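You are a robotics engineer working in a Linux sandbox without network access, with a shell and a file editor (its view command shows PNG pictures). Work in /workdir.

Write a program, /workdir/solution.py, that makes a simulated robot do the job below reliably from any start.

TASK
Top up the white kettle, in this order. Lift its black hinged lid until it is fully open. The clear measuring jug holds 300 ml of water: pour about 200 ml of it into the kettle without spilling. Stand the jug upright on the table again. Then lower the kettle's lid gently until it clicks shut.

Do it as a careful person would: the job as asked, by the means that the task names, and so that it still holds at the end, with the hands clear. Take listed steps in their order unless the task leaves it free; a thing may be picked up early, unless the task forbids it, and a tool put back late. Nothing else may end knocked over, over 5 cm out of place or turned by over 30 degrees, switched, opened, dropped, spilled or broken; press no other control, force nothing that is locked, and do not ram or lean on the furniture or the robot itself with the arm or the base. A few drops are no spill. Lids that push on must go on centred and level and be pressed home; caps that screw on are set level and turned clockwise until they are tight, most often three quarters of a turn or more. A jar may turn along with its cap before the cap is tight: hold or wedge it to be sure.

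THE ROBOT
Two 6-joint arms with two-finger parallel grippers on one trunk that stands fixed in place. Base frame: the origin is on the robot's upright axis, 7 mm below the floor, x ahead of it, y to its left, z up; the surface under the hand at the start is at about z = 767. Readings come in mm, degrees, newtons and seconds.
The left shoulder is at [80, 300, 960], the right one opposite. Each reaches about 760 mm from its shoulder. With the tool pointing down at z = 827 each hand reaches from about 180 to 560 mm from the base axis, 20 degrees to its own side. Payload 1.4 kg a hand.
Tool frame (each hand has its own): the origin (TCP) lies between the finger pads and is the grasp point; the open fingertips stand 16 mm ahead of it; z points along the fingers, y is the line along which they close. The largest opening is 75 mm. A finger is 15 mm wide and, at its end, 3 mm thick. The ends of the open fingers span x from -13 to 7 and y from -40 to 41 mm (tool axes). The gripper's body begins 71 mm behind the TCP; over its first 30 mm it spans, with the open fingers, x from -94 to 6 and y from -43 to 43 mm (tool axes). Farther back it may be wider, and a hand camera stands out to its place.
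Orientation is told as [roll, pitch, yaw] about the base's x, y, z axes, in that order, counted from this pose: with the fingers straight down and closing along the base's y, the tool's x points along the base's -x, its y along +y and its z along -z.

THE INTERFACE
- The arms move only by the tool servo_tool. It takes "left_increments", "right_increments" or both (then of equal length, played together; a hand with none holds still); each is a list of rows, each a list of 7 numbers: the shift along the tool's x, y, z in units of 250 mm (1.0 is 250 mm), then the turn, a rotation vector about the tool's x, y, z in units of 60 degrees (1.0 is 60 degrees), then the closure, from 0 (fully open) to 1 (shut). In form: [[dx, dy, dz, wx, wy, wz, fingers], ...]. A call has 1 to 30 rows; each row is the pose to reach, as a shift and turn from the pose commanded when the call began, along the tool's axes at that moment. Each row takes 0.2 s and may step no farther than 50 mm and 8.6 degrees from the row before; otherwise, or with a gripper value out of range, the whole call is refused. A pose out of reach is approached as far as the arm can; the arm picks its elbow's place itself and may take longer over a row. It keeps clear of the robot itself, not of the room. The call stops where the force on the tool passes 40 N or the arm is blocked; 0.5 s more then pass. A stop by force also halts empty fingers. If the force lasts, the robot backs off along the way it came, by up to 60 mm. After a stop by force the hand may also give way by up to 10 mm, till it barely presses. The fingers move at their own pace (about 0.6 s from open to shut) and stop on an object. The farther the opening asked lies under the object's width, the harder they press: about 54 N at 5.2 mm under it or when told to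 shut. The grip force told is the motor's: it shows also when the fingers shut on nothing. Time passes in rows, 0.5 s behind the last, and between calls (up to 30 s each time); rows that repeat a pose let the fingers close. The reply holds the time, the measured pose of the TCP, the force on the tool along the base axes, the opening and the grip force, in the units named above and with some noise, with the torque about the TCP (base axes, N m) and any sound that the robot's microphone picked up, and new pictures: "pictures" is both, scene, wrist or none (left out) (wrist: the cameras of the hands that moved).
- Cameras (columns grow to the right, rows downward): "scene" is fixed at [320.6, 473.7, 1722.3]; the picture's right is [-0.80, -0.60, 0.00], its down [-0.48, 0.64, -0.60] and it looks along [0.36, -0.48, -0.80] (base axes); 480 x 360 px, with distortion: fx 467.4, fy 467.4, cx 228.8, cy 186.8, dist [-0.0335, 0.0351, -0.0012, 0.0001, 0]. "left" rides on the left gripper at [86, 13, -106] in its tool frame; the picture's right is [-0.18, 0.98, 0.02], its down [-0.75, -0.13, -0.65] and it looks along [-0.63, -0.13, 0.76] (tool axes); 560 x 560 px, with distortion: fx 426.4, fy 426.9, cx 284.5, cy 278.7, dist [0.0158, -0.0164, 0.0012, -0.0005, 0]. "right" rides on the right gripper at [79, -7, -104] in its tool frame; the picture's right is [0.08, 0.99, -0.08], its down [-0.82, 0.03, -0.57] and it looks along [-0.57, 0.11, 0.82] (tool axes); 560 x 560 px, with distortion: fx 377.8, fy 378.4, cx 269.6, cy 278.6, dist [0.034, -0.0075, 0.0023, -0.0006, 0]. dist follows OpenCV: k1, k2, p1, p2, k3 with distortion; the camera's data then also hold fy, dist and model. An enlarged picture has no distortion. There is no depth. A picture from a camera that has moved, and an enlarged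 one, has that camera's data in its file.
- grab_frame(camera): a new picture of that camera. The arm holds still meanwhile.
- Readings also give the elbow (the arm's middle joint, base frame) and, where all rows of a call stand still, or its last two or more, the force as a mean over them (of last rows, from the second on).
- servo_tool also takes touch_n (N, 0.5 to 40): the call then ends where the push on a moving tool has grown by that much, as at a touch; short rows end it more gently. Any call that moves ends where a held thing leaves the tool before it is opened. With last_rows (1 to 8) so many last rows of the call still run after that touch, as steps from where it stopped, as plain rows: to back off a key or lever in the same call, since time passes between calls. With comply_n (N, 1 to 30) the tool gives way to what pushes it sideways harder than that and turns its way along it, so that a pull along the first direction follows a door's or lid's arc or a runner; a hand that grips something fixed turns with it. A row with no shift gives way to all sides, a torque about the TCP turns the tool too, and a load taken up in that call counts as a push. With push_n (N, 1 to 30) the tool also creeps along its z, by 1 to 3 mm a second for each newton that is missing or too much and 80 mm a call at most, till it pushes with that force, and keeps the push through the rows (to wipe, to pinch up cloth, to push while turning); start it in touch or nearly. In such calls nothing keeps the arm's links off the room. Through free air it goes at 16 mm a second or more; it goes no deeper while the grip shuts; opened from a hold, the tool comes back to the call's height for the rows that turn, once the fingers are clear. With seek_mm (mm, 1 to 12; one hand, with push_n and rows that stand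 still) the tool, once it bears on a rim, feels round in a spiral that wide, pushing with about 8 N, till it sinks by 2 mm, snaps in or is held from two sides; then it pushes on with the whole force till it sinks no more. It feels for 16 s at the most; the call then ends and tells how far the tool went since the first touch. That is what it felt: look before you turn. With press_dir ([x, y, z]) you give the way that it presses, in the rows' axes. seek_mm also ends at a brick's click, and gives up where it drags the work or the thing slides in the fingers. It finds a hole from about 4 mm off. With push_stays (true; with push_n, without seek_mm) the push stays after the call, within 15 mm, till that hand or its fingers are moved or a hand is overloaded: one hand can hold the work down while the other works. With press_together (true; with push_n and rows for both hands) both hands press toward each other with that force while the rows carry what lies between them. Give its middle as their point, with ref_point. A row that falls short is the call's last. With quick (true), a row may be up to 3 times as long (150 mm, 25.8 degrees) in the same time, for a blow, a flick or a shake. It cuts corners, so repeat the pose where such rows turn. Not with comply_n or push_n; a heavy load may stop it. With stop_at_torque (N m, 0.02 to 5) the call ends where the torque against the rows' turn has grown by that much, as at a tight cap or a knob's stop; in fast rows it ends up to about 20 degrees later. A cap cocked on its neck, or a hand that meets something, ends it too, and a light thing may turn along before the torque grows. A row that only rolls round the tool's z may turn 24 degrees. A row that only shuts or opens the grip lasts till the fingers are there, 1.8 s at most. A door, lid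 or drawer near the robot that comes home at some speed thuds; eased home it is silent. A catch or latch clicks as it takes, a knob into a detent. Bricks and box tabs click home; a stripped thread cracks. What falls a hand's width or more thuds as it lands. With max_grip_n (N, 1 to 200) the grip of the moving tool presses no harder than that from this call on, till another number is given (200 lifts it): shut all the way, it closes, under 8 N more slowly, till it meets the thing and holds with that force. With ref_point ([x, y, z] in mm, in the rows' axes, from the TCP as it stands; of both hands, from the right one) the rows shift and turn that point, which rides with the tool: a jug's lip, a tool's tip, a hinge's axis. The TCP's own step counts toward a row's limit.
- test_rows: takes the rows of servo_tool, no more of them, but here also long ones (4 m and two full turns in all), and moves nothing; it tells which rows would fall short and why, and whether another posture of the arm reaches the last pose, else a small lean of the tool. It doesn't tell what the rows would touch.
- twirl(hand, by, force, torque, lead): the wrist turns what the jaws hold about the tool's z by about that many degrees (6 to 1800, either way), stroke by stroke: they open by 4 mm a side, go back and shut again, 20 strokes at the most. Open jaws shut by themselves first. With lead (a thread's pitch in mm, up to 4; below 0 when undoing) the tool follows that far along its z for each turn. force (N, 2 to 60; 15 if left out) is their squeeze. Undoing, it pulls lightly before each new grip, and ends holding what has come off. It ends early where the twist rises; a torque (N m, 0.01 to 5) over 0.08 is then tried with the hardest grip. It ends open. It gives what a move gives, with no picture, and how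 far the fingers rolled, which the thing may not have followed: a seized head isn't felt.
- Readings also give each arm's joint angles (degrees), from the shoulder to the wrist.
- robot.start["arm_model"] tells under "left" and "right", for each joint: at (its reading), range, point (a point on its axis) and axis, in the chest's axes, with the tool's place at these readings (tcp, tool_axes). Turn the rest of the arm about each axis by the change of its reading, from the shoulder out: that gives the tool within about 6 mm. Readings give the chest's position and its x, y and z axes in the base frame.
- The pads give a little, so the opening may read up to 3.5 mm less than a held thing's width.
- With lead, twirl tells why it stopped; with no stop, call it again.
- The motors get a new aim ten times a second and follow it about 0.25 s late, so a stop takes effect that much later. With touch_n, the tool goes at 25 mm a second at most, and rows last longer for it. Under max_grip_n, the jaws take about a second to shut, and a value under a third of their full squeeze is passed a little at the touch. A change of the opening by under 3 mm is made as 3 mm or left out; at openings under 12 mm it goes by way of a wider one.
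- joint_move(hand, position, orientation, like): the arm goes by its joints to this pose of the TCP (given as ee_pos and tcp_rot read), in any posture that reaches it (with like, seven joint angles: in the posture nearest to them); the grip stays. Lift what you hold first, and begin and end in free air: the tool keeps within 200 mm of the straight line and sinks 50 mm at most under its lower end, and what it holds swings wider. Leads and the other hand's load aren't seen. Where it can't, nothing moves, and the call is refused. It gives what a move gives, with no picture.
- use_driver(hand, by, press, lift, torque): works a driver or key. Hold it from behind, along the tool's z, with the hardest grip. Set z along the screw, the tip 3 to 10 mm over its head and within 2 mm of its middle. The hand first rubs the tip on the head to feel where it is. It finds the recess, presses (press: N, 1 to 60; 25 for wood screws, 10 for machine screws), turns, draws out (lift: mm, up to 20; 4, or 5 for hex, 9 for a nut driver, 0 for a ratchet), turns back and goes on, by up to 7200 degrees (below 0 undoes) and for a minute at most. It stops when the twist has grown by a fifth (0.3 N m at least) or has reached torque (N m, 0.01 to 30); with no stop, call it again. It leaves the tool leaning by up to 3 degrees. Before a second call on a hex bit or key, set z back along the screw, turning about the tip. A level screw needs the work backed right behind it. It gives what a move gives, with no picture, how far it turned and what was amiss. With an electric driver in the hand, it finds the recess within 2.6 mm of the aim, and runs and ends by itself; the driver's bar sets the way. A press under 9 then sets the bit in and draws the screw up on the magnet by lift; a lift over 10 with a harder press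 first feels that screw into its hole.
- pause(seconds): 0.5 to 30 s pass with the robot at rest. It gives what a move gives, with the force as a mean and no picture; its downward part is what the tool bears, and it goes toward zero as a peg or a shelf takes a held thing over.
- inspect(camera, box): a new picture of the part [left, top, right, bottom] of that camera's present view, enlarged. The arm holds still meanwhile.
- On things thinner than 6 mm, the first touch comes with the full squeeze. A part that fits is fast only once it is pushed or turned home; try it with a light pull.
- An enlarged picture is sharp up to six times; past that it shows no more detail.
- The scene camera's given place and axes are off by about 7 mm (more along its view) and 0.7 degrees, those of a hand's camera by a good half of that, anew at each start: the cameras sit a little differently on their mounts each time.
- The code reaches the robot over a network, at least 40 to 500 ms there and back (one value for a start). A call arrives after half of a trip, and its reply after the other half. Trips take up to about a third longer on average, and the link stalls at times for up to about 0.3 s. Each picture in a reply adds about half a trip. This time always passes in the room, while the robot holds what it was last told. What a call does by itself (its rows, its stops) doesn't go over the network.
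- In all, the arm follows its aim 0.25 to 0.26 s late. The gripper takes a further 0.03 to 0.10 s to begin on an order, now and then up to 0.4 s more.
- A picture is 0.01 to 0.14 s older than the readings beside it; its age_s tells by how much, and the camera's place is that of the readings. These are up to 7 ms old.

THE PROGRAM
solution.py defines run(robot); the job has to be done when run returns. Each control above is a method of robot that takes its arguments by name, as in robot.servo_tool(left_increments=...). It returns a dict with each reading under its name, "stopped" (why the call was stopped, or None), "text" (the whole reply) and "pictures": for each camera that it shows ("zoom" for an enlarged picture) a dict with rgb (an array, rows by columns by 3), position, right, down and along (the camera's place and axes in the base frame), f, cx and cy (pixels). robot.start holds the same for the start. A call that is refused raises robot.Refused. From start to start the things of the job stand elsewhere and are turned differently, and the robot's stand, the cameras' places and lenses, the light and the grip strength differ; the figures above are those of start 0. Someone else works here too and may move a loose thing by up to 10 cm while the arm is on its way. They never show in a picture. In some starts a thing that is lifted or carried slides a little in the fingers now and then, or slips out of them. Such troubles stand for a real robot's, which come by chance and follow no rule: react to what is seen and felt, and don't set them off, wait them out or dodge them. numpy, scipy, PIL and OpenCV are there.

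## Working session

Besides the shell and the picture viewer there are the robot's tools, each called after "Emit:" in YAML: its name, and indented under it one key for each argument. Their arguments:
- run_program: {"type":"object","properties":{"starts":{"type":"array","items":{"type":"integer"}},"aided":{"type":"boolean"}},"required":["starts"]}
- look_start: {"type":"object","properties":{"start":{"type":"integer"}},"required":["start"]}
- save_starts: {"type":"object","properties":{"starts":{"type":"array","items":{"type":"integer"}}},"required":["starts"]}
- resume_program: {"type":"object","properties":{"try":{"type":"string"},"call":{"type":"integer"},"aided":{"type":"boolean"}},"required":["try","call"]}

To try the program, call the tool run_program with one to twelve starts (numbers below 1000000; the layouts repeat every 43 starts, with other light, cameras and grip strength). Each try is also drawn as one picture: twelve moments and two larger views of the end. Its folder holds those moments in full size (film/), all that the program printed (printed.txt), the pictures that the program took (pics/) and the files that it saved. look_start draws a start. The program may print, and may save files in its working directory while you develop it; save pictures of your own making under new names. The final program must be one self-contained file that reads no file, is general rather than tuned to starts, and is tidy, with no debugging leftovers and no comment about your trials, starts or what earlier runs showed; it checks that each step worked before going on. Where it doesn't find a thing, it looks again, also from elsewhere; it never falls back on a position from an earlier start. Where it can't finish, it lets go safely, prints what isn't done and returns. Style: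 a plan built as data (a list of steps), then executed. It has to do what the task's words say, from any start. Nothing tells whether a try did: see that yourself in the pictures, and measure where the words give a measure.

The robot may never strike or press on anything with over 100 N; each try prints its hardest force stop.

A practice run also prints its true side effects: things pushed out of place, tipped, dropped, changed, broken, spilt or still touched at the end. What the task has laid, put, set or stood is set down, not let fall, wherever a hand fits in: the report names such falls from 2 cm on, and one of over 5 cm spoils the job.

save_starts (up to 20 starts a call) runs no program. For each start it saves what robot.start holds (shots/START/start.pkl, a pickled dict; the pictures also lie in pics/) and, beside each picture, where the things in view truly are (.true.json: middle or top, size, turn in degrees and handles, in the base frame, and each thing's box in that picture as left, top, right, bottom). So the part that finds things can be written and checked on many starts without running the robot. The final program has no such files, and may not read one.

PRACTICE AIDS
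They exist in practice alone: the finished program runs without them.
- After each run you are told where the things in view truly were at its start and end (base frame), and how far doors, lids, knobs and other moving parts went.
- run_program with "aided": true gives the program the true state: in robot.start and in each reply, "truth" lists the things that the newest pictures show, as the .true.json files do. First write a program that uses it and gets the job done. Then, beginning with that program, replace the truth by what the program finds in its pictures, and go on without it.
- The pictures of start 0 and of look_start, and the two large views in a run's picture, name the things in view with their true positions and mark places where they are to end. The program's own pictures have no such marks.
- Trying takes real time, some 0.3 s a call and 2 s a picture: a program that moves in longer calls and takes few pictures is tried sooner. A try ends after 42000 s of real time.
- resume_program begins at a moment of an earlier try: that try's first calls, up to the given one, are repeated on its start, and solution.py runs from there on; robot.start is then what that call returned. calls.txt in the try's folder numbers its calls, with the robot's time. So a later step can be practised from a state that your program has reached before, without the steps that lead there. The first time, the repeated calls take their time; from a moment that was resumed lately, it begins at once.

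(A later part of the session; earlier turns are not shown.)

```bash
cd /workdir && cat dev/src/35_outlines.py dev/src/40_vision.py
```

```text
#  outlines
# An outline is an array of short edges, as a thing shows them to an eye in its own frame.
# Each edge has four rows: its start, its end, a point on its inner side, and that side's tint.

ANY, DARK, BLUE, RED = (0, 0, 0), (-1, -1, -1), (-1, 0, 1), (2, -1, -1)


def curve(points, inside=(0, 0, 0), tint=ANY):
    points = np.asarray(points, float)
    inside, tint = np.broadcast_to(inside, points.shape), np.broadcast_to(tint, points.shape)
    return np.stack([points[:-1], points[1:], (inside[:-1] + inside[1:]) / 2, tint[1:]], 1)


def polar(radius, angle, z):
    angle = np.radians(angle)
    return np.stack(np.broadcast_arrays(radius * np.cos(angle), radius * np.sin(angle), z), -1)


def ring(radius, z, tint=ANY, start=0, end=360, count=48, spout=0, width=17):
    angle = np.linspace(start, end, count + 1)
    return curve(polar(radius + spout * np.exp(-((angle - 180) / width) ** 2), angle, z), (0, 0, z), tint)


def flanks(radius, z, eye, tint=ANY):
    """The two side contours of a round body."""
    graze = (radius - np.gradient(radius, z) * (z - eye[2])) / np.hypot(eye[0], eye[1])
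    swing = np.degrees(np.arccos(np.clip(graze, -1, 1)))
    return [curve(polar(radius, bearing(eye) + side * swing, z), polar(0, 0, z), tint) for side in (1, -1)]


def handle(corners, rounding, thick, wide, eye, tint=ANY):
    """The two contours of an oval bar that runs through corners (x, z)."""
    corners = np.insert(np.array(corners, float), 1, 0, axis=1)
    part = np.linspace(0, 1, 5)[:, None]
    line = [corners[:1]]
    for before, at, after in zip(corners, corners[1:], corners[2:]):
        bend = at + rounding * ((1 - part) ** 2 * unit(before - at) + part ** 2 * unit(after - at))
        line += [np.linspace(line[-1][-1], bend[0], 4 if len(line) == 1 else 9)[1:-1], bend]
    line = np.vstack(line + [np.linspace(line[-1][-1], corners[-1], 4 if len(line) > 3 else 11)[1:]])
    along = unit(np.gradient(line, axis=0))
    across, flat = unit(np.cross(along, eye - line)), np.cross(along, [0, 1, 0])
    a, b = thick * (across * flat).sum(1, keepdims=True), wide * across[:, 1:2]
    out = (thick * a * flat + wide * b * [0, 1, 0]) / np.hypot(a, b)
    return [curve(line + side * out, line, tint) for side in (1, -1)]


def moved(frame, outline):
    return np.concatenate([apply(frame, outline[:, :3]), outline[:, 3:]], 1)


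def kettle_wall(z):
    return np.polyval(np.polyfit([15, 100, 190], [79.6, 70.3, 60.0], 2), z)


def kettle_body(eye):
    """The part of the kettle's outline that is the same however it is turned."""
    z, near = np.linspace(15, 170, 17), bearing(eye) + np.linspace(-70, 70, 21)
    return np.vstack(flanks(kettle_wall(z), z, eye) + [
        curve(polar(79.5, near, 12.9), polar(79, near, 5), DARK),
        curve(polar(79.6, near, 0.5), polar(79, near, 5), DARK)])


def kettle_outline(eye, lid):
    slant = lid_pose(lid)
    corner = np.degrees(np.arccos(-42.2 / 59))
    edge = ring(59.5, 196.9, DARK, -corner, corner, 40)
    front = curve(np.linspace(edge[-1, 1], edge[0, 0], 13) + [0, 0, 1.3], (0, 0, 197))
    knob = moved(shift(-12.7), ring(11.6, 222.6, count=12))
    z = np.linspace(40.1, 143.3, 11)
    window = [curve(polar(kettle_wall(z) + 0.7, angle, z), polar(kettle_wall(z), -95, z), DARK)
              for angle in (-101.8, -92.2)]
    across = np.linspace(-13.7, 13.2, 4)
    paddle = np.vstack([np.linspace((102, across[0]), (125.9, across[0]), 4), np.c_[[125.9] * 2, across[1:3]],
                        np.linspace((126.7, across[3]), (102, across[3]), 4)])
    switch = moved(about("z", -60.2) @ shift(z=17.8), curve(np.c_[paddle, [0] * 10], (112, 0, 0), DARK))
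    grip = handle([(68, 176.9), (120.5, 180.5), (128.6, 43.9), (80, 33.5)], 31.0, 10.9, 11.3, eye, DARK)
    mouth = ring(56.3, 193.0, DARK, count=72, spout=20.0, width=16.5)
    return np.vstack([moved(slant, np.vstack([edge, front, knob])), mouth, kettle_body(eye), switch, *window, *grip])


def jug_body(eye, level):
    """The part of the jug's outline that is the same however it is turned; level None leaves the water out."""
    near = bearing(eye)
    parts = [ring(49.5, 0.8, ANY, near - 80, near + 80, 18)]
    parts += flanks(np.linspace(50.9, 58.7, 15), np.linspace(10, 135, 15), eye)
    if level is not None:
        parts += [ring(jug_inside(level), level, BLUE, near + 80, near + 280, 28),
                  ring(jug_inside(level), level, ANY, near - 80, near + 80, 20)]
    return np.vstack(parts)


def jug_outline(eye, level):
    marks = [ring(jug_inside(z) + 2.4, z + 0.1, RED, -111.3, -101.3 if step % 2 else -94.4, 3 - step % 2)
             for step, z in enumerate(level_of(np.arange(250, 1001, 125)))]
    grip = handle([(61, 132.0), (96.9, 132.5), (93.5, 34)], 20.1, 4.7, 11.1, eye)
    return np.vstack([ring(59.1, 143.8, count=64, spout=12.3, width=17.1), jug_body(eye, level), *grip, *marks])


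def finger_outline(eye, gap):
    back = [(7, 1.7, 12.6), (7, 4.1, -0.4), (7, 6.1, -12.4), (7, 10.9, -24.4), (7, 16, -36.4), (7, 21, -48.4)]
    back = np.vstack([np.linspace(a, b, 3, endpoint=False) for a, b in zip(back, back[1:])])
    finger = np.vstack([curve(back, back * [1, 0, 1], DARK),
                        curve(np.linspace((-12, 0, 9.6), (-40, 0, -32.4), 9), (0, 9, -17), DARK),
                        curve(np.linspace((5, -0.5, 13.6), (-4, -0.5, 13.6), 4), (0, 3, 14), DARK),
                        curve(np.linspace((6.5, 0.2, 13.6), (6.5, 1.2, 13.6), 7), (0, 1, 0), DARK)])
    return np.vstack([moved(np.diag([1, side, 1, 1]) @ shift(y=gap / 2), finger) for side in (1, -1)])


def behind_balls(points, eye, middles, radii):
    """Which points the balls hide; a ball round the eye hides nothing."""
    radii = radii * (norm(middles - eye, axis=1) > radii + 15)
    way = eye - points
    part = np.clip(np.einsum("pbi,pi->pb", middles - points[:, None], way) / (way ** 2).sum(1, keepdims=True), 0, 1)
    return (norm(points[:, None] + part[..., None] * way[:, None] - middles, axis=-1) < radii).any(1)


def behind_kettle(points, eye, lid):
    """Which points the kettle hides; all is given in the kettle's frame."""
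    way = unit(eye - points)
    first = np.maximum((((0, 0, 150) - points) * way).sum(1) - 170, 4)
    steps = np.minimum(first[:, None] + np.arange(0, 300, 6), norm(eye - points, axis=1)[:, None])
    covered = (lid < 10) & (from_drum(points, 58, 0, 195) < 0) & (points[:, 0] > -42)
    return covered | (from_kettle(points[:, None] + steps[..., None] * way[:, None], lid) < -3).any(1)
# ---------------------------------------------------------------- fitting outlines to pictures

Fit = namedtuple("Fit", "change certainty match count")


class View:
    """A picture, freed of distortion and made ready for finding edges."""

    def __init__(self, picture):
        axes = np.stack([picture["right"], picture["down"], picture["along"]], 1)
        self.frame = pose(Rotation.from_matrix(axes).as_matrix(), picture["position"])
        self.focal = np.array([picture["f"], picture.get("fy", picture["f"])])
        self.middle = np.array([picture["cx"], picture["cy"]])
        self.rgb = picture["rgb"]
        self.size = np.array(self.rgb.shape[1::-1])
        if "dist" in picture:
            lens = np.vstack([np.c_[np.diag(self.focal), self.middle], [0, 0, 1]])
            maps = cv2.initUndistortRectifyMap(lens, np.array(picture["dist"]), None, lens,
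                                               self.rgb.shape[1::-1], cv2.CV_32FC1)
            self.rgb = cv2.remap(self.rgb, *maps, cv2.INTER_CUBIC, borderMode=cv2.BORDER_REPLICATE)
        self.tones = cv2.GaussianBlur(np.log(self.rgb.astype(np.float32) + 40), (0, 0), 0.7)

    def pixels(self, points):
        """Where points in the camera's frame show."""
        return points[..., :2] / np.maximum(points[..., 2:], 1) * self.focal + self.middle

    def holds(self, pixels):
        return ((pixels > 4) & (pixels < self.size - 5)).all(-1)

    def edge_maps(self, faint, blur):
        """For each of twelve directions, how clearly an edge faces that way at each pixel."""
        slope = (cv2.Sobel(self.tones, -1, 1, 0) + 1j * cv2.Sobel(self.tones, -1, 0, 1)) / 8
        doubled = (slope ** 2).mean(2)
        maps = np.stack([np.exp(5 * np.cos(np.angle(doubled) - k * np.pi / 6) - 5) for k in range(12)])
        maps = (maps - maps.mean(0)) * abs(doubled) / (abs(doubled) + faint ** 2)
        return np.stack([cv2.GaussianBlur(one.astype(np.float32), (0, 0), blur) for one in maps])

    def votes(self, maps, start, end):
        """The support in the edge maps for edges between pixels."""
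        facing = np.round((bearing(end - start) + 90) / 15).astype(int) % 12
        middle = np.round((start + end) / 2).astype(int)
        column, row = np.moveaxis(np.clip(middle, 0, self.size - 1), -1, 0)
        return maps[facing, row, column] * self.holds(middle)

    def edges_near(self, outline, reach, faint):
        """Across each edge of an outline in the camera's frame: its normal, and where and how clear real edges are."""
        start, end, inside = np.moveaxis(self.pixels(outline[:, :3]), 1, 0)
        normal = unit(end - start)[:, ::-1] * [-1, 1]
        normal *= np.where((normal * (inside - start)).sum(1, keepdims=True) < 0, -1, 1)
        steps = np.arange(-reach - 1, reach + 1.1, 0.5)
        spots = (start[:, None, None] + np.linspace(0.1, 0.9, 7)[:, None, None] * (end - start)[:, None, None]
                 + steps[:, None] * normal[:, None, None])
        tones = cv2.remap(self.tones, spots.reshape(-1, len(steps), 2).astype(np.float32), None, cv2.INTER_LINEAR,
                          borderMode=cv2.BORDER_REPLICATE).reshape(len(start), 7, -1, 3).mean(1)
        jump = tones[:, 2:] - tones[:, :-2]
        red = (outline[:, 3] == RED).all(1)  # these are thin lines, not edges
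        jump[red] = ((tones[red] - np.median(tones[red], 1, keepdims=True)) @ RED)[:, 1:-1, None].clip(0) * RED / 12
        strength = np.sqrt((jump ** 2).mean(2))
        before, at, after = strength[:, :-2], strength[:, 1:-1], strength[:, 2:]
        peak = (at > before) & (at >= after)
        offset = steps[2:-2] + peak * 0.25 * (after - before) / np.maximum(2 * at - before - after, 1e-9)
        tint = outline[:, None, 3]
        at = peak * np.where(tint.any(2), np.clip((jump[:, 1:-1] * tint).sum(2), 0, at), at)
        return normal, offset, at ** 2 / (at ** 2 + faint ** 2)


def placed(shape, frame, value, change):
    """A shape's outline in the camera's frame, after a change of its pose (six numbers) and its value (one)."""
    frame = frame @ nudge(change[:6])
    return moved(frame, shape(inv(frame)[:3, 3], value + change[6]))


def refine(view, shape, frame, value, spread, shown, faint, change):
    """Draw an outline onto the picture's edges. Spread is the covariance of the change that is expected."""
    belief = inv(spread)
    for blur in (6, 3.5, 2, 1.3, 1):
        outline = placed(shape, frame, value, change)[shown]
        normal, offset, clear = view.edges_near(outline, max(int(3 * blur), 9), faint)
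        points = outline[:, :2].mean(1)
        steps = frame @ nudge(change[:6] + 0.01 * np.eye(6)) @ inv(frame @ nudge(change[:6]))
        varied = placed(shape, frame, value + 0.01, change)[shown][None, :, :2].mean(2)
        pixels = view.pixels(points)
        slopes = ((view.pixels(np.vstack([apply(steps, points), varied])) - pixels) * normal).sum(2).T / 0.01
        clear *= view.holds(pixels)[:, None]
        step = np.zeros(7)
        for _ in range(6):
            pull = clear * np.exp(-0.5 * ((offset - (slopes @ step)[:, None]) / blur) ** 2)
            weight = 1 / (pull.sum(1) + 0.15) / (2 * blur) ** 2
            certainty = slopes.T @ (slopes * (weight * pull.sum(1))[:, None])
            step = np.linalg.solve(certainty + belief, slopes.T @ (weight * (pull * offset).sum(1)) - belief @ change)
        change = change + step
    on, *beside = [(clear * np.exp(-0.5 * (offset - aside) ** 2)).max(1).sum() for aside in (0, -8, -5, 5, 8)]
    count = view.holds(pixels).sum()
    return Fit(change, certainty, (on - np.mean(beside)) / max(count, 1), count)


def fit_outline(view, shape, frame, value, spread, shown, faint):
    """The best fit of an outline that is expected at a pose in the camera's frame."""
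    outline = placed(shape, frame, value, np.zeros(7))[shown]
    outline = outline[view.holds(view.pixels(outline[:, 0]))]
    if len(outline) < 15:
        return Fit(np.zeros(7), np.zeros((7, 7)), 0, len(outline))
    middle = outline[:, 0].mean(0)
    slopes = (view.pixels(apply(frame @ nudge(0.01 * np.eye(7, 6)) @ inv(frame), middle)) - view.pixels(middle)).T / 0.01
    scatter = slopes @ spread @ slopes.T
    reach = 2 * int(np.clip(1.6 * np.sqrt(scatter.diagonal().max()), 3, 50))
    shifts = np.stack(np.meshgrid(*[np.arange(-reach, reach + 1, 2)] * 2), -1)
    start, end = (view.pixels(outline[:, i]) + shifts[:, :, None] for i in (0, 1))
    score = view.votes(view.edge_maps(faint, 2), start, end).sum(-1)
    fits = [refine(view, shape, frame, value, spread, shown, faint, spread @ slopes.T @ inv(scatter) @ shifts[peak])
            for peak in peaks(score, 5, 4)]
    return max(fits, key=lambda fit: fit.match * fit.count - 0.3 * fit.change @ inv(spread) @ fit.change)


def peaks(score, width, count):
    score = score.astype(np.float32)
    found = map(tuple, np.argwhere(score == cv2.dilate(score, np.ones((width, width)))))
    return sorted(found, key=lambda peak: -score[peak])[:count]
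```

```bash
cd /workdir && cat dev/load.py dev/pic.py dev/mk.sh dev/exp/base.py dev/exp/common.py
```

```text
import glob,json,pickle,sys,time
for _f in sorted(glob.glob('/workdir/dev/src/*.py')): exec(compile(open(_f).read(),_f,'exec'))
np.set_printoptions(precision=1,suppress=True,linewidth=170)
def truth(s):
    T={}
    for f in glob.glob(f'/workdir/shots/{s}/**/*.true.json',recursive=True):
        d=json.load(open(f));d=d['things'] if isinstance(d,dict) and 'things' in d else d
        for t in d:T[t['name']]=t
    return T
def tframe(t,off): return shift(*t['centre'][:2],t['foot_top_z'][0])@about('z',t['yaw'])@shift(off)
def layout(s):
    T=truth(s);return tframe(T['kettle'],-31.5),tframe(T['measuring jug'],-15)
def shot(s): return pickle.load(open(f'/workdir/shots/{s}/start.pkl','rb'))
def load(path):
    f=open(path+'/log.pkl','rb');o=[]
    while True:
        try:o.append(pickle.load(f))
        except (EOFError,pickle.UnpicklingError):return o
def sheet(ims,cols,path='/workdir/dev/a.png'):
    ims=list(ims)+[ims[0]*0]*(-len(ims)%cols);cv2.imwrite(path,np.vstack([np.hstack(ims[i:i+cols]) for i in range(0,len(ims),cols)])[...,::-1])
def rpose(r,h): return pose(Rotation.from_euler('xyz',r[h+'_tcp_rot'],degrees=True).as_matrix()@np.diag([-1.,1,-1]),r[h+'_ee_pos'])
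def draw(view,outline,faint,size=400,crop=True):
    P=view.pixels(outline[:,:2]);ok=view.holds(P.mean(1));p=P[ok].reshape(-1,2)
    lo,hi=(p.min(0)-8,p.max(0)+8) if crop and len(p) else (np.zeros(2),view.size)
    k=size/(hi-lo).max();o=(lo+hi)/2-size/k/2
    im=cv2.warpAffine(view.rgb,np.array([[k,0,-k*o[0]],[0,k,-k*o[1]]]),(size,size),flags=cv2.INTER_CUBIC)
    if not len(p):return im
    n,off,cl=view.edges_near(outline,4,faint);q=(cl*np.exp(-.5*off**2)).max(1)
    for (a,b),m in zip((P[ok]-o)*k,q[ok]):
        a,b=a*.7+b*.3,a*.3+b*.7;cv2.line(im,tuple((a*8).astype(int)),tuple((b*8).astype(int)),(0,255,0) if m>.4 else (255,0,0),1,cv2.LINE_AA,3)
    return im
from load import *
L=load('/workdir/runs/'+sys.argv[1]);cols,w=int(sys.argv[2]),int(sys.argv[3]);ims=[]
for n in sys.argv[4:]:
    for p in L[int(n)][2]['pictures'].values():
        im=p['rgb'];k=w/max(im.shape);im=cv2.resize(im,None,fx=k,fy=k,interpolation=cv2.INTER_AREA if k<1 else cv2.INTER_CUBIC);o=np.zeros((w,w,3),'u1');o[:im.shape[0],:im.shape[1]]=im;cv2.putText(o,n,(3,14),0,.5,(255,255,0));ims.append(o)
sheet(ims,cols)
cd /workdir/dev/exp; (cat base.py; tail -n +2 vis.py; cat common.py $1.py) > /workdir/solution.py
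import numpy as np, cv2, pickle, time
from scipy.spatial.transform import Rotation
np.set_printoptions(precision=1,suppress=True,linewidth=160)
BASE={'left':np.array([60.,300,960]),'right':np.array([60.,-300,960])}
LO=np.radians([-140,-88,2,-88,-88,-118]);HI=np.radians([140,118,175,88,88,118])
def rot(v): return Rotation.from_rotvec(v).as_matrix()
def rvec(R): return Rotation.from_matrix(R).as_rotvec()
def pose(R=np.eye(3),p=(0,0,0)):
    R=np.asarray(R,float);p=np.asarray(p,float)
    T=np.zeros(np.broadcast_shapes(R.shape[:-2],p.shape[:-1])+(4,4));T[...,:3,:3]=R;T[...,:3,3]=p;T[...,3,3]=1;return T
inv=np.linalg.inv
def unit(v): v=np.asarray(v,float);return v/np.linalg.norm(v,axis=-1,keepdims=True)
def fk(hand,q):
    q=np.asarray(q,float);a=[q[...,i,None] for i in range(6)];Z=np.array([0,0,1.])
    r=np.cos(a[0])*[1,0,0]+np.sin(a[0])*[0,1,0];t=np.cross(Z,r)
    d=lambda x:np.sin(x)*r+np.cos(x)*Z
    sh=BASE[hand]+20*r;el=sh+264*d(a[1]);c4=el+245*d(a[1]+a[2])+60*d(a[1]+a[2]-np.pi/2)
    b=a[1]+a[2]+a[3];c5=c4+74*d(b);z=np.cos(a[4])*d(b)+np.sin(a[4])*t
    x0=d(b+np.pi/2);x=np.cos(a[5])*x0+np.sin(a[5])*np.cross(z,x0)
    return pose(np.stack([x,np.cross(z,x),z],-1),c5+166.3*z+44*x)
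def ik(hand,T):
    x,z=T[...,:3,0],T[...,:3,2];c5=T[...,:3,3]-166.3*z-44*x-BASE[hand]
    a1=np.arctan2(c5[...,1],c5[...,0]);c,s=np.cos(a1),np.sin(a1)
    b=np.arctan2(z[...,0]*c+z[...,1]*s,z[...,2]);b=np.where(b<-0.5,b+2*np.pi,b)
    a5=np.arcsin(np.clip(-z[...,0]*s+z[...,1]*c,-1,1))
    x0=np.stack([np.cos(b)*c,np.cos(b)*s,-np.sin(b)],-1)
    a6=np.arctan2((np.cross(z,x0)*x).sum(-1),(x0*x).sum(-1))
    r=np.hypot(c5[...,0],c5[...,1])-20-74*np.sin(b);h=c5[...,2]-74*np.cos(b)
    F=np.hypot(245,60);k=(r*r+h*h-264**2-F*F)/(2*264*F);e=np.arccos(np.clip(k,-1,1))
    q2=np.arctan2(r,h)-np.arctan2(F*np.sin(e),264+F*np.cos(e));q3=e+np.arctan2(60,245)
    q=np.stack([a1,q2,q3,b-q2-q3,a5,a6],-1)
    return q,np.degrees(np.minimum(np.minimum(q-LO,HI-q).min(-1),np.where(k<1,e/2,1-k)))
def read_pose(r,hand):
    return pose(Rotation.from_euler('xyz',r[hand+'_tcp_rot'],degrees=True).as_matrix()@np.diag([-1.,1,-1]),r[hand+'_ee_pos'])
def read_q(r,hand):
    j=r[hand+'_joint angles'];s=1 if hand=='left' else -1
    return np.radians([-s*j[0],j[1],j[3],j[4],s*(j[5]-90),-s*j[6]])
def aim(yaw,pitch,roll):
    "tool pointing at heading yaw, pitch below level, rolled"
    y,p,r=np.radians([yaw,pitch,roll])
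    return rot([0,0,y])@rot([0,p-np.pi/2,0])@np.diag([-1.,1,-1])@rot([0,0,r])
class Rec:
    def __init__(s,robot):
        s.r=robot;s.start=robot.start;s.Refused=robot.Refused;s.f=open('log.pkl','wb');s.t=open('log.txt','w');pickle.dump(('start',{},robot.start),s.f);s.n=0
    def log(s,*a): print(f'[{s.n}]',*a,file=s.t,flush=True)
    def __getattr__(s,k):
        def f(**kw):
            s.n+=1;r=getattr(s.r,k)(**kw);pickle.dump((k,kw,r),s.f);s.f.flush();return r
        return f
def load(path):
    f=open(path+'/log.pkl','rb');o=[]
    while True:
        try:o.append(pickle.load(f))
        except EOFError:return o
def diff(A,B): return np.r_[B[:3,3]-A[:3,3],np.degrees(rvec(B[:3,:3]@A[:3,:3].T))]
class Arm:
    def __init__(s,robot,hand):
        s.robot=robot;s.hand=hand;s.r=robot.start;s.cmd=read_pose(s.r,hand);s.grip=0.
    @property
    def T(s):return read_pose(s.r,s.hand)
    def follow(s,Ts,mm=30,deg=7,hold=0,**kw):
        rows=[];A=s.cmd
        for B in Ts:
            d=diff(A,B);n=max(1,int(np.ceil(max(np.linalg.norm(d[:3])/mm,np.linalg.norm(d[3:])/deg))))
            rows+=[pose(rot(np.radians(d[3:])*k/n)@A[:3,:3],A[:3,3]+d[:3]*k/n) for k in range(1,n+1)];A=B
        rows+=[A]*hold
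        pics=kw.pop('pictures',None)
        for i in range(0,len(rows),30):
            D=inv(s.cmd)@np.array(rows[i:i+30])
            inc=np.c_[D[:,:3,3]/250,np.degrees(rvec(D[:,:3,:3]))/60,np.full(len(D),s.grip)]
            if pics and i+30>=len(rows):kw['pictures']=pics
            s.r=s.robot.servo_tool(**{s.hand+'_increments':inc.tolist()},**kw)
            s.cmd=rows[i:i+30][-1]
            s.robot.log(s.hand,'t',s.r['time_s'],'at',s.T[:3,3],'lag',diff(s.cmd,s.T),'F',s.r[s.hand+'_ft_force'],'gap',s.r[s.hand+'_finger_gap'],s.r[s.hand+'_finger_force'],s.r['stopped'],{k:v for k,v in s.r.items() if k not in s.robot.start and k!='truth' and 'allow' not in k and 'mean' not in k})
            if s.r['stopped']:
                s.cmd=s.T;break
        return s.r
    def joints(s,q,**kw):
        q0=ik(s.hand,s.cmd)[0];n=int(np.ceil(np.degrees(np.abs(q-q0).max())/6))+1
        return s.follow(fk(s.hand,np.linspace(q0,q,n+1)[1:]),mm=45,deg=8.4,**kw)
def things(r): return {t['name']:t for t in r.get('truth',[])}
def zoom(robot,p,c,half,cam='scene'):
    d=np.array(c)-p['position']; z=d@p['along'];H,W=p['rgb'].shape[:2]
    c=[p['cx']+p['f']*d@p['right']/z,p['cy']+p['f']*d@p['down']/z]; h=min(half*p['f']/z,H/2);w=h*W/H
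    x=np.clip(c[0],w,W-w);y=np.clip(c[1],h,H-h)
    return robot.inspect(camera=cam,box=[int(x-w),int(y-h),int(x+w),int(y+h)])
def jac(h,q):
    T=fk(h,q);return np.stack([diff(T,fk(h,q+e))*np.r_[[1e-3]*3,[np.pi/180]*3]/1e-4 for e in np.eye(6)*1e-4],1)
def replay(L):
    cmd={h:read_pose(L[0][2],h) for h in BASE}
    for n,(k,a,r) in enumerate(L):
        if k!='servo_tool':continue
        for h in BASE:
            if h+'_increments' in a:
                x=np.array(a[h+'_increments'][-1]);cmd[h]=read_pose(r,h) if r['stopped'] else cmd[h]@pose(rot(np.radians(x[3:6]*60)),x[:3]*250)
                yield n,h,cmd[h],r
def retract(robot,arms):
    home={}
    for h,a in arms.items():
        s=1 if h=='left' else -1
        X=pose(p=[0,0,100])@a.cmd;q=ik(h,X)[0]; q1=q-np.radians([0,25,0,0,0,0])
        home[h]=np.radians([-s*10,-40,95,75,0,s*70])
        a.follow([X,*fk(h,np.linspace(q,q1,5)[1:]),*fk(h,np.linspace(q1,home[h],14)[1:])],mm=45,deg=8.4)
    return home
def corr(robot,a,model,T,g0,P):
    v=View(a.r['pictures'][a.hand]);f=search(v,model,T,a.T[:3,3],np.array([12,12,12,3,3,3.]),g0,P,R=80)
    cv2.imwrite(f'fit{robot.n}.png',draw(v,f,1,False)[...,::-1])
    true=inv(nudge(f['x'],a.T[:3,3]))@a.T
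    robot.log('fit',f['x'],f['frac'])
    dp=a.cmd[:3,3]-true[:3,3];dR=true[:3,:3].T@a.cmd[:3,:3]
    return lambda G:pose(G[...,:3,:3]@dR,G[...,:3,3]+dp)
def state(robot,p=None,c=None):
    r=robot.grab_frame(camera='scene') if p is None else zoom(robot,p,c,170);T=things(r)
    robot.log('TRUE',[(n,[t.get(k) for k in ('centre','yaw','tilt','now') if k in t]) for n,t in T.items() if n in('kettle','kettle lid','measuring jug')]);return T
def blade(tip,slope,phi,side,gap):
    "side=+1: roll +90"
    R=rot([0,np.radians(slope),0])@aim(phi,0,90*side)
    low=np.sign(-R[2,1])
    return pose(R,tip)@pose(p=[-1,-low*gap/2,-16])
def Rx(a):return rot(np.radians(np.asarray(a,float))[...,None]*[1,0,0])
def Ry(a):return rot(np.radians(np.asarray(a,float))[...,None]*[0,1,0])
def Rz(a):return rot(np.radians(np.asarray(a,float))[...,None]*[0,0,1])
def pinch(az,lean,flip,depth=34):
    R=Rx(lean)@Rz(90*flip)@np.diag([-1.,1,-1])
    P=np.vstack([line((7,0,-60),(7,0,16),30),line((-5,0,16),(-55,0,-35),30)])@R.T
    z=P[:,2].min();y=P[P[:,2]<z+depth,1]
    return pose(Rz(az))@pose(Ry(3),[57,0,145])@pose(R,[0,-(y.min()+y.max())/2,-depth-z])
def tipped(lip,beta,tilt):
    return pose(Rz(beta+180)@Ry(-np.asarray(tilt)),lip)@pose(p=[71,0,-144])
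def pinch(az,lean,flip,depth=32):
    R=Rx(lean)@Rz(90*flip)@np.diag([-1.,1,-1])
    P=np.vstack([np.linspace((7,0,-60),(7,0,16),30),np.linspace((-5,0,16),(-55,0,-35),30)])@R.T
    z=P[:,2].min();depth=min(depth,P[8,2]-z);y=P[P[:,2]<z+depth,1]
    return pose(Rz(az))@pose(Ry(3),[57,0,145])@pose(R,[0,-(y.min()+y.max())/2,-depth-z])
def tipped(K,beta,tilt):
    d=np.interp(tilt,[0,30,50],[125,80,12]);z=np.interp(tilt,[0,30,50,70],[205,245,260,250])
    return pose(Rz(beta+180),apply(K,np.array([-18,0,0.])))@pose(Ry(-tilt),[d,0,z])@pose(p=[71,0,-144])
```

```bash
cd /workdir && cat dev/exp/e7.py dev/exp/e8.py dev/exp/e9.py dev/t1.py dev/t3.py dev/t4.py dev/t2.py
```

```text
def blade(tip,slope,phi,side,gap):
    "side=+1: roll +90"
    R=rot([0,np.radians(slope),0])@aim(phi,0,90*side)
    low=np.sign(-R[2,1])
    return pose(R,tip)@pose(p=[-1,-low*gap/2,-16])
def run(robot):
    robot=Rec(robot);T=things(robot.start);p=robot.start['pictures']['scene']
    K=frame(T['kettle'],-31.5);c=apply(K,np.array([-50,0,200.]))
    arms={h:Arm(robot,h) for h in BASE};home=retract(robot,arms)
    h='left';a=arms[h];side=1;phi=-15
    def G(x,z,s):return K@blade([x,0,z],s,phi,side,75)
    pre=G(-85,235,45);robot.log(ik(h,pre),pre)
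    a.joints(ik(h,pose(p=[0,0,40])@pre)[0]);a.follow([pre],pictures='wrist',hold=2)
    C=corr(robot,a,kettle,K,.03,KP)
    a.follow([C(G(-54,205,45))],mm=10,hold=2,pictures='wrist');C=corr(robot,a,kettle,K,.03,KP)
    for x,z,s in [(-52,180,45),(-34,180,45),(-34,180,35),(-34,183,25),(-34,186,15)]:
        a.follow([C(G(x,z,s))],mm=5,deg=2,hold=2,pictures='wrist');r=zoom(robot,p,c,90);T=things(r);robot.log(x,z,s,[(T[n].get('now'),T[n]['centre'],T[n].get('tilt')) for n in ('kettle lid','kettle') if n in T])
def run(robot):
    robot=Rec(robot);r=robot.grab_frame(camera='scene');T=things(r);p=r['pictures']['scene']
    K=frame(T['kettle'],-31.5);c=apply(K,np.array([0,0,240.]))
    h='left';a=Arm(robot,h);side=1;phi=-15
    a.r=robot.joint_move(hand=h,position=a.r[h+'_ee_pos'],orientation=a.r[h+'_tcp_rot']);robot.log(diff(a.cmd,a.T),a.r['stopped'])
    def lid(t):return nudge(np.array([0,0,0,0,t,0.]),np.array([61,0,198.]))
    def G(t):return K@blade(apply(lid(t),np.array([-28,0,194.])),15+t*.25,phi,side,75)
    a.follow([a.cmd],pictures='wrist',hold=1)
    C=corr(robot,a,kettle,K,.03,KP);t0=6
    for t in [40,80,87,80,88,80,90,80,93,80,100,70]:
        a.follow([C(G(u)) for u in np.linspace(t0,t,5)[1:]],mm=8,deg=3,hold=3,pictures='wrist' if t in(100,70) else None);t0=t
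        T=things(zoom(robot,p,c,120));robot.log(t,[(T[n].get('now'),T[n]['centre']) for n in ('kettle lid','kettle') if n in T])
    robot.pause(seconds=20);state(robot,p,c)
    a.follow([C(K@blade([-100,0,320],45,phi,side,75))],pictures='wrist',hold=2)
    state(robot,p,c)
    # pull back with the upper finger
    def H(t,gap=26):return K@blade(apply(lid(t),np.array([-22,0,190.])),15+t*.35,phi,side,gap)
    a.grip=1-26/75;a.follow([C(pose(p=[0,0,45])@H(85))]);a.follow([C(H(85))],mm=8,hold=2,pictures='wrist');t0=85
    for t in [80,75,70,65,60,55,40]:
        a.follow([C(H(u)) for u in np.linspace(t0,t,4)[1:]],mm=8,deg=3,hold=2,pictures='wrist');t0=t
        T=things(a.r);robot.log(t,[(T[n].get('now'),T[n]['centre']) for n in ('kettle lid','kettle') if n in T])
def run(robot):
    robot=Rec(robot);r=robot.grab_frame(camera='scene');T=things(r);p=r['pictures']['scene']
    robot.start=robot.pause(seconds=.5)
    K=frame(T['kettle'],-31.5);J=frame(T['measuring jug'],-15);arms={h:Arm(robot,h) for h in BASE}
    for h,a in arms.items():a.r=robot.joint_move(hand=h,position=a.r[h+'_ee_pos'],orientation=a.r[h+'_tcp_rot'])
    arms['right'].joints(ik('right',pose(aim(35,25,0),[400,-260,1150]))[0],pictures='wrist')
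    az,lean,flip,beta=-130,-60,-1,60;g=pinch(az,lean,flip);a=arms['left'];a.grip=.45
    a.follow([pose(p=[-40,0,50])@a.cmd]);a.joints(ik('left',pose(p=[0,0,130])@J@g)[0]);a.follow([pose(p=[0,0,65])@J@g],hold=2,pictures='wrist');C=corr(robot,a,jug,J,.01,JP)
    a.follow([C(J@g)],mm=10,hold=2,pictures='wrist');a.grip=1;a.follow([a.cmd],hold=4,pictures='wrist');state(robot,p,J[:3,3]+[0,0,100])
    a.follow([C(pose(p=[0,0,90])@J@g)],mm=10,hold=3,pictures='wrist');state(robot,p,J[:3,3]+[0,0,150])
    lip=apply(K,np.array([-15,0,265.]));d=Rz(beta)[:,0]
    def P(t):
        q=ik('left',C(tipped(K,beta,t)@g))[0];return fk('left',q+jac('left',q).T@[0,0,5,0,0,0]/[80,80,80,10,10,10])
    a.follow([P(0)],mm=12,deg=3);t0=0
    for t in (45,55,60,64,68,72,40):
        a.follow([P(u) for u in np.linspace(t0,t,6)[1:]],deg=3,hold=15,pictures='wrist');t0=t;state(robot,p,lip-d*40);zoom(robot,robot.grab_frame(camera='right')['pictures']['right'],lip-d*40,130,'right')
    a.follow([P(20),P(0),C(pose(p=[0,0,90])@J@g)],mm=12,deg=3);a.follow([C(J@g)],mm=5,hold=2);a.grip=.45;a.follow([a.cmd],hold=4);a.follow([pose(p=[0,0,70])@a.cmd],pictures='wrist');state(robot,p,J[:3,3]+[0,0,100])
from load import *
def pinch(az,lean,flip,depth=32):
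    R=about('x',lean)@about('z',90*flip)@about('y',180)
    P=apply(R,np.vstack([np.linspace((7,0,-60),(7,0,16),30),np.linspace((-5,0,16),(-55,0,-35),30)]))
    z=P[:,2].min();depth=min(depth,P[12,2]-z) if P[12,2]>z+12 else 12;y=P[P[:,2]<z+depth,1]
    return about('z',az)@shift(57,0,145)@about('y',3)@shift(0,-(y.min()+y.max())/2,-depth-z)@R
GP=[(a,l*f,f) for a in (-130,-115,-100,-85,-70,-55,-40,40,55,70,85,100,115,130) for l in range(-30,66,15) for f in (1,-1)]
G=np.array([pinch(*g) for g in GP])
print([ (g,G[i][:3,0].round(1)) for i,g in enumerate(GP[:14])][-2:])
def tipped(K,beta,tilt):
    d=np.interp(tilt,[0,30,50],[115,75,12]);z=np.interp(tilt,[0,30,50,70],[185,222,236,225])
    c=apply(K,[-18,0,0]);return shift(*c)@about('z',beta+180)@shift(d,0,z)@about('y',-tilt)@shift(*-LIP)
tl=np.array([0,15,30,40,50,65,78]);B=np.arange(-180,180,10)
for s in range(43):
    K,J=layout(s);o=[]
    for h in SIDE:
        P=tipped(K,B[:,None],tl);cj=(from_kettle(apply(inv(K)@P,JUG_BALLS[:,:3]),82)-JUG_BALLS[:,3]).min((1,2))
        q,m=inverse(h,P[None]@G[:,None,None]);m=m.min(-1);m[:,cj<6]=-1;ok=m>5
        c,r=arm_balls(h,q[ok],3);cl=(np.minimum(from_kettle(apply(inv(K),c),82),from_trunk(c))-r).min((1,2));m[ok]=np.where(cl>12,m[ok],-1)
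        Y=np.arange(-180,180,15);JJ=J@about('z',Y)
        mg=np.minimum(inverse(h,JJ[:,None]@G)[1],inverse(h,shift(z=55)@JJ[:,None]@G)[1])
        tot=np.minimum(mg,m.max(1)).max(1);good=Y[tot>5]
        i=np.minimum(mg[12],m.max(1)).argmax()
        o.append((h[0],int((m.max(1)>5).sum()),len(good),(int(tot[12]),GP[i],int(B[m[i].argmax()])) if tot[12]>5 else 'turn %s'%(good[abs(good).argmin()] if len(good) else None)))
    print(s,int(bearing(K[:3,0])),int((cj>6).sum()),*o)
from shapefit import *
which=sys.argv[1]
runs=sorted(glob.glob('/workdir/runs/006_*'))+sorted(glob.glob('/workdir/runs/007_*'))+['/workdir/runs/'+r for r in('014_start31','014_start33','016_start31','017_start31')]+sorted(glob.glob('/workdir/runs/013_*'))
obs=[]
for d in runs:
    L=load(d);last=None;T={}
    for n,(k,a,r) in enumerate(L):
        if 'left_ee_pos' in r:last=r
        T.update({t['name']:t for t in r.get('truth',[])})
        if n==0 or last is None or 'kettle' not in T:continue
        for cam,p in r.get('pictures',{}).items():
            if cam=='scene':continue
            cam=a['camera'] if cam=='zoom' else cam;V=View(p);K=tframe(T['kettle'],-31.5);lid=T['kettle lid']['now']
            if which=='k':O,S,val,faint=K,kettle_outline,lid,.03;sv=.1;t=T['kettle']
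            else:
                t=T.get('measuring jug')
                if not t or '017' in d and n>10:continue
                O,S,val,faint=tframe(t,-15),jug_outline,43,.012;sv=.5
            if t['tilt']:continue
            C=V.frame if cam=='scene' else rpose(last,cam)@shift(z=-150);sg=np.array([4,4,7,.5,.5,.5] if cam=='scene' else [8,8,8,2.5,2.5,2.5])
            A=six_of(inv(O)@C@nudge(.01*np.eye(6))@inv(C)@O).T/.01*sg;sp=np.diag([1,1,1,.1,.1,.3,sv])**2;sp[:6,:6]+=A@A.T
            F=inv(V.frame)@O;out=placed(S,F,val,np.zeros(7));P=apply(V.frame,out[:,:2].mean(1));eye=V.frame[:3,3]
            sh=~behind_kettle(apply(inv(K),P),apply(inv(K),eye),lid)
            for h in SIDE:sh&=~behind_balls(P,eye,*arm_balls(h,inverse(h,rpose(last,h))[0],last[h+'_finger_gap']))
            if (sh&V.holds(V.pixels(out[:,0]))).sum()<70 or (cam!='scene' and norm(F[:3,3])>600):continue
            f=fit_outline(V,S,F,val,sp,sh,faint)
            obs.append(dict(view=V,frame=F,value=val,spread=sp,shown=sh,faint=faint,change=f.change,g=d,n=n,cam=cam,O=O,tool=None if cam=='scene' else rpose(last,cam),first=f.match))
print(len(obs),np.sort([o['first'] for o in obs])*10)
obs=[o for o in obs if o['first']>.2]
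S=shapefit(obs,['kettle_wall','kettle_body','kettle_outline'],'kettle_outline',5) if which=='k' else shapefit(obs,['jug_inside','jug_body','jug_outline'],'jug_outline',6,group=True)
for o in obs:o['fit']=refine(o['view'],S,o['frame'],o['value'],o['spread'],o['shown'],o['faint'],o['change']);o['change']=o['fit'].change
print(np.sort([o['fit'].match for o in obs])*10,{o['g'][-11:]:round(float(o['value']),1) for o in obs})
print('scene mean change',np.mean([o['change'] for o in obs if o['cam']=='scene'],0))
sheet([draw(o['view'],placed(S,o['frame'],o['value'],o['change'])[o['shown']],o['faint'],380) for o in obs[::len(obs)//8][:8]],4,f'/workdir/dev/{which}.png')
pickle.dump([{k:(tuple(v) if k=='fit' else v.frame if k=='view' else v) for k,v in o.items()} for o in obs],open(f'/tmp/obs_{which}.pkl','wb'))
from load import *
from scipy.optimize import least_squares
obs=[dict(o,w=w) for w in 'kj' for o in pickle.load(open(f'/tmp/obs_{w}.pkl','rb'))]
np.set_printoptions(precision=2)
for g in sorted({o['g'] for o in obs}):
  if '013' in g:continue
  r0=shot(int(g.split('start')[1]))
  for h in SIDE:
    O=[o for o in obs if o['g']==g and o['cam']==h and o['fit'][2]>.28]
    if len(O)<4:continue
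    V=View(r0['pictures'][h]);F=inv(V.frame)@rpose(r0,h);sp=np.diag([2.4,2.4,2.4,.3,.3,.3,.1])**2;sp[:3,:3]+=14*np.outer(F[2,:3],F[2,:3])
    f=fit_outline(V,finger_outline,F,75,sp,np.ones(len(finger_outline(0,75)),bool),.03);M=F@nudge(f.change[:6]);print(g[-11:],h,'fing %.2f'%f.match)
    for o in sorted(O,key=lambda o:o['n']):
        q=inverse(h,o['tool'])[0];Z=o['frame']@nudge(o['change'][:6]);C=inv(o['fit'][1][:6,:6]+1e-4*np.eye(6))+np.diag([.5,.5,.5,.1,.1,.3])**2;W=np.linalg.cholesky(inv(C)).T
        res=lambda x:np.r_[W@six_of(inv(Z)@M@inv(forward(h,q+np.radians(x)))@o['O']),x/4]
        s=least_squares(res,np.zeros(6));sd=np.sqrt(inv(s.jac.T@s.jac).diagonal())
        if sd[1:4].max()<.75:print('  ',o['n'],o['w'],np.degrees(q).round().astype(int),s.x.round(1),'±%.1f'%sd.max())
from shapefit import *
obs=[]
for s in range(60):
    r=shot(s)
    for h in SIDE:
        V=View(r['pictures'][h]);F=inv(V.frame)@rpose(r,h);sp=np.diag([2.4,2.4,2.4,.3,.3,.3,.1])**2;sp[:3,:3]+=14*np.outer(F[2,:3],F[2,:3]);sh=np.ones(len(finger_outline(0,75)),bool)
        f=fit_outline(V,finger_outline,F,75,sp,sh,.03);obs.append(dict(view=V,frame=F,value=75,spread=sp,shown=sh,faint=.03,change=f.change))
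S=shapefit(obs,['finger_outline'],'finger_outline',8,3)
C=np.array([o['change'] for o in obs]);print(C.mean(0),C.std(0),np.sort([o['fit'].match for o in obs])[:10])
sheet([draw(o['view'],placed(S,o['frame'],75,o['change']),.03,500)[120:400] for o in obs[:4]],2)
print(np.round(C[:,:3].std(0),2),abs(C).max(0), np.sqrt(inv(obs[0]["fit"].certainty+inv(sp)).diagonal()))
```

View /workdir/start0/pics/000_scene.png

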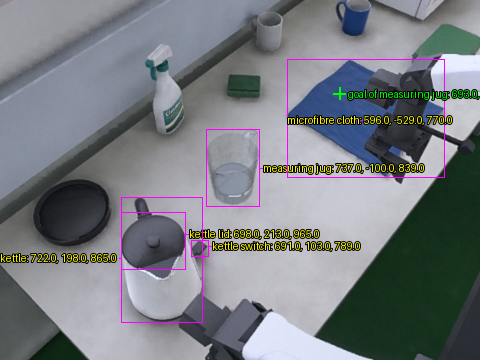

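```bash
cd /workdir && ls runs/017_start31 runs/017_start31/pics runs/017_start31/film; cat runs/017_start31/log.txt | cut -c1-220 | head -60; cat runs/017_start31/calls.txt | tail -20
```

```text
runs/017_start31:
calls.txt
film
film.png
fit8.png
log.pkl
log.txt
pics
printed.txt
solution.py

runs/017_start31/film:
00_27s.png
01_38s.png
02_45s.png
03_57s.png
04_80s.png
05_88s.png
06_94s.png
07_112s.png
08_119s.png
09_140s.png
10_147s.png
11_163s.png

runs/017_start31/pics:
058_zoom.json
058_zoom.png
059_scene.json
059_scene.png
063_right.json
063_right.png
067_left.json
067_left.png
069_left.json
069_left.png
070_left.json
070_left.png
071_zoom.json
071_zoom.png
072_left.json
072_left.png
074_zoom.json
074_zoom.png
078_left.json
078_left.png
079_zoom.json
079_zoom.png
080_right.json
080_right.png
081_zoom.json
081_zoom.png
082_left.json
082_left.png
084_zoom.json
084_zoom.png
085_right.json
085_right.png
086_zoom.json
086_zoom.png
087_left.json
087_left.png
088_zoom.json
088_zoom.png
089_right.json
089_right.png
090_zoom.json
090_zoom.png
091_left.json
091_left.png
093_zoom.json
093_zoom.png
094_right.json
094_right.png
095_zoom.json
095_zoom.png
096_left.json
096_left.png
097_zoom.json
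097_zoom.png
098_right.json
098_right.png
099_zoom.json
099_zoom.png
100_left.json
100_left.png
102_zoom.json
102_zoom.png
103_right.json
103_right.png
104_zoom.json
104_zoom.png
105_left.json
105_left.png
106_zoom.json
106_zoom.png
107_right.json
107_right.png
109_zoom.json
109_zoom.png
115_left.json
115_left.png
116_zoom.json
116_zoom.png
[5] right t 88.1 at [ 397.4 -260.1 1152.3] lag [-2.6 -0.1  2.3 -0.4 -0.3  0.1] F [0.3, 1.1, 3.0] gap 75.1 0.0 None {}
[6] left t 89.4 at [ 446.9  149.8 1160.9] lag [ 1.5 -0.5 -6.1  0.4  0.8 -0.3] F [-0.9, 1.4, -5.1] gap 41.1 0.1 None {}
[7] left t 92.6 at [ 649.4   16.2 1034.3] lag [-2.9 -0.2  3.7  0.4 -0.3 -0.2] F [-13.5, 5.6, -3.9] gap 41.1 0.1 None {}
[8] left t 94.2 at [652.1  14.8 954.2] lag [ -0.2  -1.6 -11.4   0.9   0.9  -0.2] F [8.2, -2.9, -0.2] gap 41.1 0.0 None {}
[8] fit [-2.1 -2.3  6.2 -1.3 -1.2  0.4] 0.6194594529270188
[9] left t 96.6 at [650.5  13.7 916.1] lag [-0.1 -1.9 -2.1  0.3  0.3 -0. ] F [3.5, -3.2, -0.1] gap 41.1 0.0 None {}
[10] left t 98.5 at [650.6  13.4 916.9] lag [ 0.  -2.2 -1.3 -0.2 -0.1 -0.5] F [4.2, -2.2, 0.7] gap 3.7 49.9 None {}
[11] TRUE [('kettle lid', [[628.0, 171.0, 1025.0], 82.0]), ('measuring jug', [[609.0, -46.0, 842.0], -158.0, 0]), ('kettle', [[607.0, 167.0, 867.0], 10.0, 0])]
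[12] left t 101.7 at [638.1  22.7 951.3] lag [-12.5   7.1 -56.9   4.3   6.9  -0.1] F [-0.9, 0.2, -7.0] gap 3.7 50.1 None {}
[13] TRUE [('kettle lid', [[628.0, 171.0, 1025.0], 82.0]), ('measuring jug', [[589.0, -29.0, 873.0], -158.0, 8]), ('kettle', [[607.0, 167.0, 867.0], 10.0, 0])]
[14] left t 105.9 at [446.2  48.1 968.7] lag [-11.7   6.9 -39.3   5.2   6.9  -2.2] F [-1.3, 5.2, -7.6] gap 3.7 50.2 None {}
[15] left t 112.5 at [ 495.   131.8 1055.4] lag [-12.3  11.6 -29.5   4.9   5.1   0.4] F [-5.4, 1.4, -7.3] gap 3.7 50.2 None {}
[16] left t 113.7 at [ 495.   131.8 1055.4] lag [-12.3  11.6 -29.5   4.9   5.1   0.4] F [-5.5, 1.0, -8.1] gap 4.1 49.9 None {}
[17] TRUE [('kettle lid', [[628.0, 171.0, 1025.0], 82.0]), ('measuring jug', [[490.0, 36.0, 1023.0], -107.0, 36]), ('kettle', [[607.0, 167.0, 867.0], 10.0, 0])]
[20] left t 118.9 at [ 504.4  147.8 1062. ] lag [ -9.9  11.  -27.2   5.2   3.9   0.2] F [-2.9, 0.6, -5.3] gap 4.1 50.1 None {}
[21] TRUE [('kettle lid', [[628.0, 171.0, 1025.0], 82.0]), ('measuring jug', [[497.0, 48.0, 1043.0], -106.0, 45]), ('kettle', [[607.0, 167.0, 867.0], 10.0, 0])]
[24] left t 124.1 at [ 505.6  149.  1059.3] lag [ -8.   11.1 -29.    5.5   3.7   0.5] F [-5.2, 0.5, -7.7] gap 4.1 49.4 None {}
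[25] TRUE [('kettle lid', [[628.0, 171.0, 1025.0], 82.0]), ('measuring jug', [[498.0, 48.0, 1047.0], -105.0, 50]), ('kettle', [[607.0, 167.0, 867.0], 10.0, 0])]
[28] left t 129.3 at [ 506.6  150.5 1060.9] lag [ -6.5  11.6 -26.6   5.6   3.4   0.8] F [-1.9, 0.2, -4.5] gap 4.1 50.0 None {}
[29] TRUE [('kettle lid', [[628.0, 171.0, 1025.0], 82.0]), ('measuring jug', [[500.0, 49.0, 1054.0], -103.0, 54]), ('kettle', [[607.0, 167.0, 867.0], 10.0, 0])]
[32] left t 134.4 at [ 506.9  151.5 1058.7] lag [ -5.8  11.4 -28.    5.6   3.4   0.7] F [-5.5, 1.1, -7.0] gap 4.1 50.0 None {}
[33] TRUE [('kettle lid', [[628.0, 171.0, 1025.0], 82.0]), ('measuring jug', [[500.0, 50.0, 1058.0], -101.0, 58]), ('kettle', [[607.0, 167.0, 867.0], 10.0, 0])]
[36] left t 139.8 at [ 507.9  152.8 1058.9] lag [ -4.3  11.4 -27.9   5.7   3.    1.1] F [-4.6, -0.6, -7.6] gap 3.7 50.4 None {}
[37] TRUE [('kettle lid', [[628.0, 171.0, 1025.0], 82.0]), ('measuring jug', [[502.0, 51.0, 1064.0], -99.0, 62]), ('kettle', [[607.0, 167.0, 867.0], 10.0, 0])]
[40] left t 146.9 at [ 489.3  115.2 1044.1] lag [-10.1  10.6 -35.1   5.1   6.1  -0.3] F [4.8, -2.4, -1.6] gap 3.7 50.1 None {}
[41] TRUE [('kettle lid', [[628.0, 171.0, 1025.0], 82.0]), ('measuring jug', [[485.0, 24.0, 1004.0], -108.0, 32]), ('kettle', [[607.0, 167.0, 867.0], 10.0, 0])]
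[44] left t 154.1 at [626.4  24.6 971.7] lag [-12.9   7.5 -36.4   3.8   5.1   0.4] F [-10.7, 4.5, -5.6] gap 3.7 49.8 None {}
[45] left t 154.9 at [638.2  22.7 971.3] lag [-12.4   7.1 -36.9   3.8   5.2   0.4] F [-5.4, 1.1, -4.5] gap 3.7 50.2 None {}
[46] left t 159.5 at [646.5  18.9 918.8] lag [-4.1  3.3  0.6  1.3  0.9  0.1] F [-0.3, 1.0, 1.3] gap 3.4 50.4 None {}
[47] left t 161.5 at [649.   17.5 922.4] lag [-1.6  1.9  4.2  0.7 -0.   0.2] F [-1.8, 0.4, 1.0] gap 41.5 0.0 None {}
[48] left t 162.8 at [650.8  16.5 972.5] lag [  0.2   0.9 -15.7   1.    0.7   0.1] F [3.4, -2.0, -2.7] gap 41.5 0.2 None {}
[49] TRUE [('kettle lid', [[628.0, 171.0, 1025.0], 82.0]), ('measuring jug', [[608.0, -38.0, 841.0], -157.0, 0]), ('kettle', [[607.0, 167.0, 867.0], 10.0, 0])]
76 129.6 s grab_frame
77 129.8 s inspect
78 134.4 s servo_tool
79 134.7 s inspect
80 134.8 s grab_frame
81 135.0 s inspect
82 139.8 s servo_tool
83 139.9 s inspect
84 140.1 s grab_frame
85 140.2 s inspect
86 146.9 s servo_tool
87 147.1 s inspect
88 147.3 s grab_frame
89 147.4 s inspect
90 154.1 s servo_tool
91 154.9 s servo_tool
92 159.5 s servo_tool
93 161.5 s servo_tool
94 162.8 s servo_tool
95 162.9 s inspect
```

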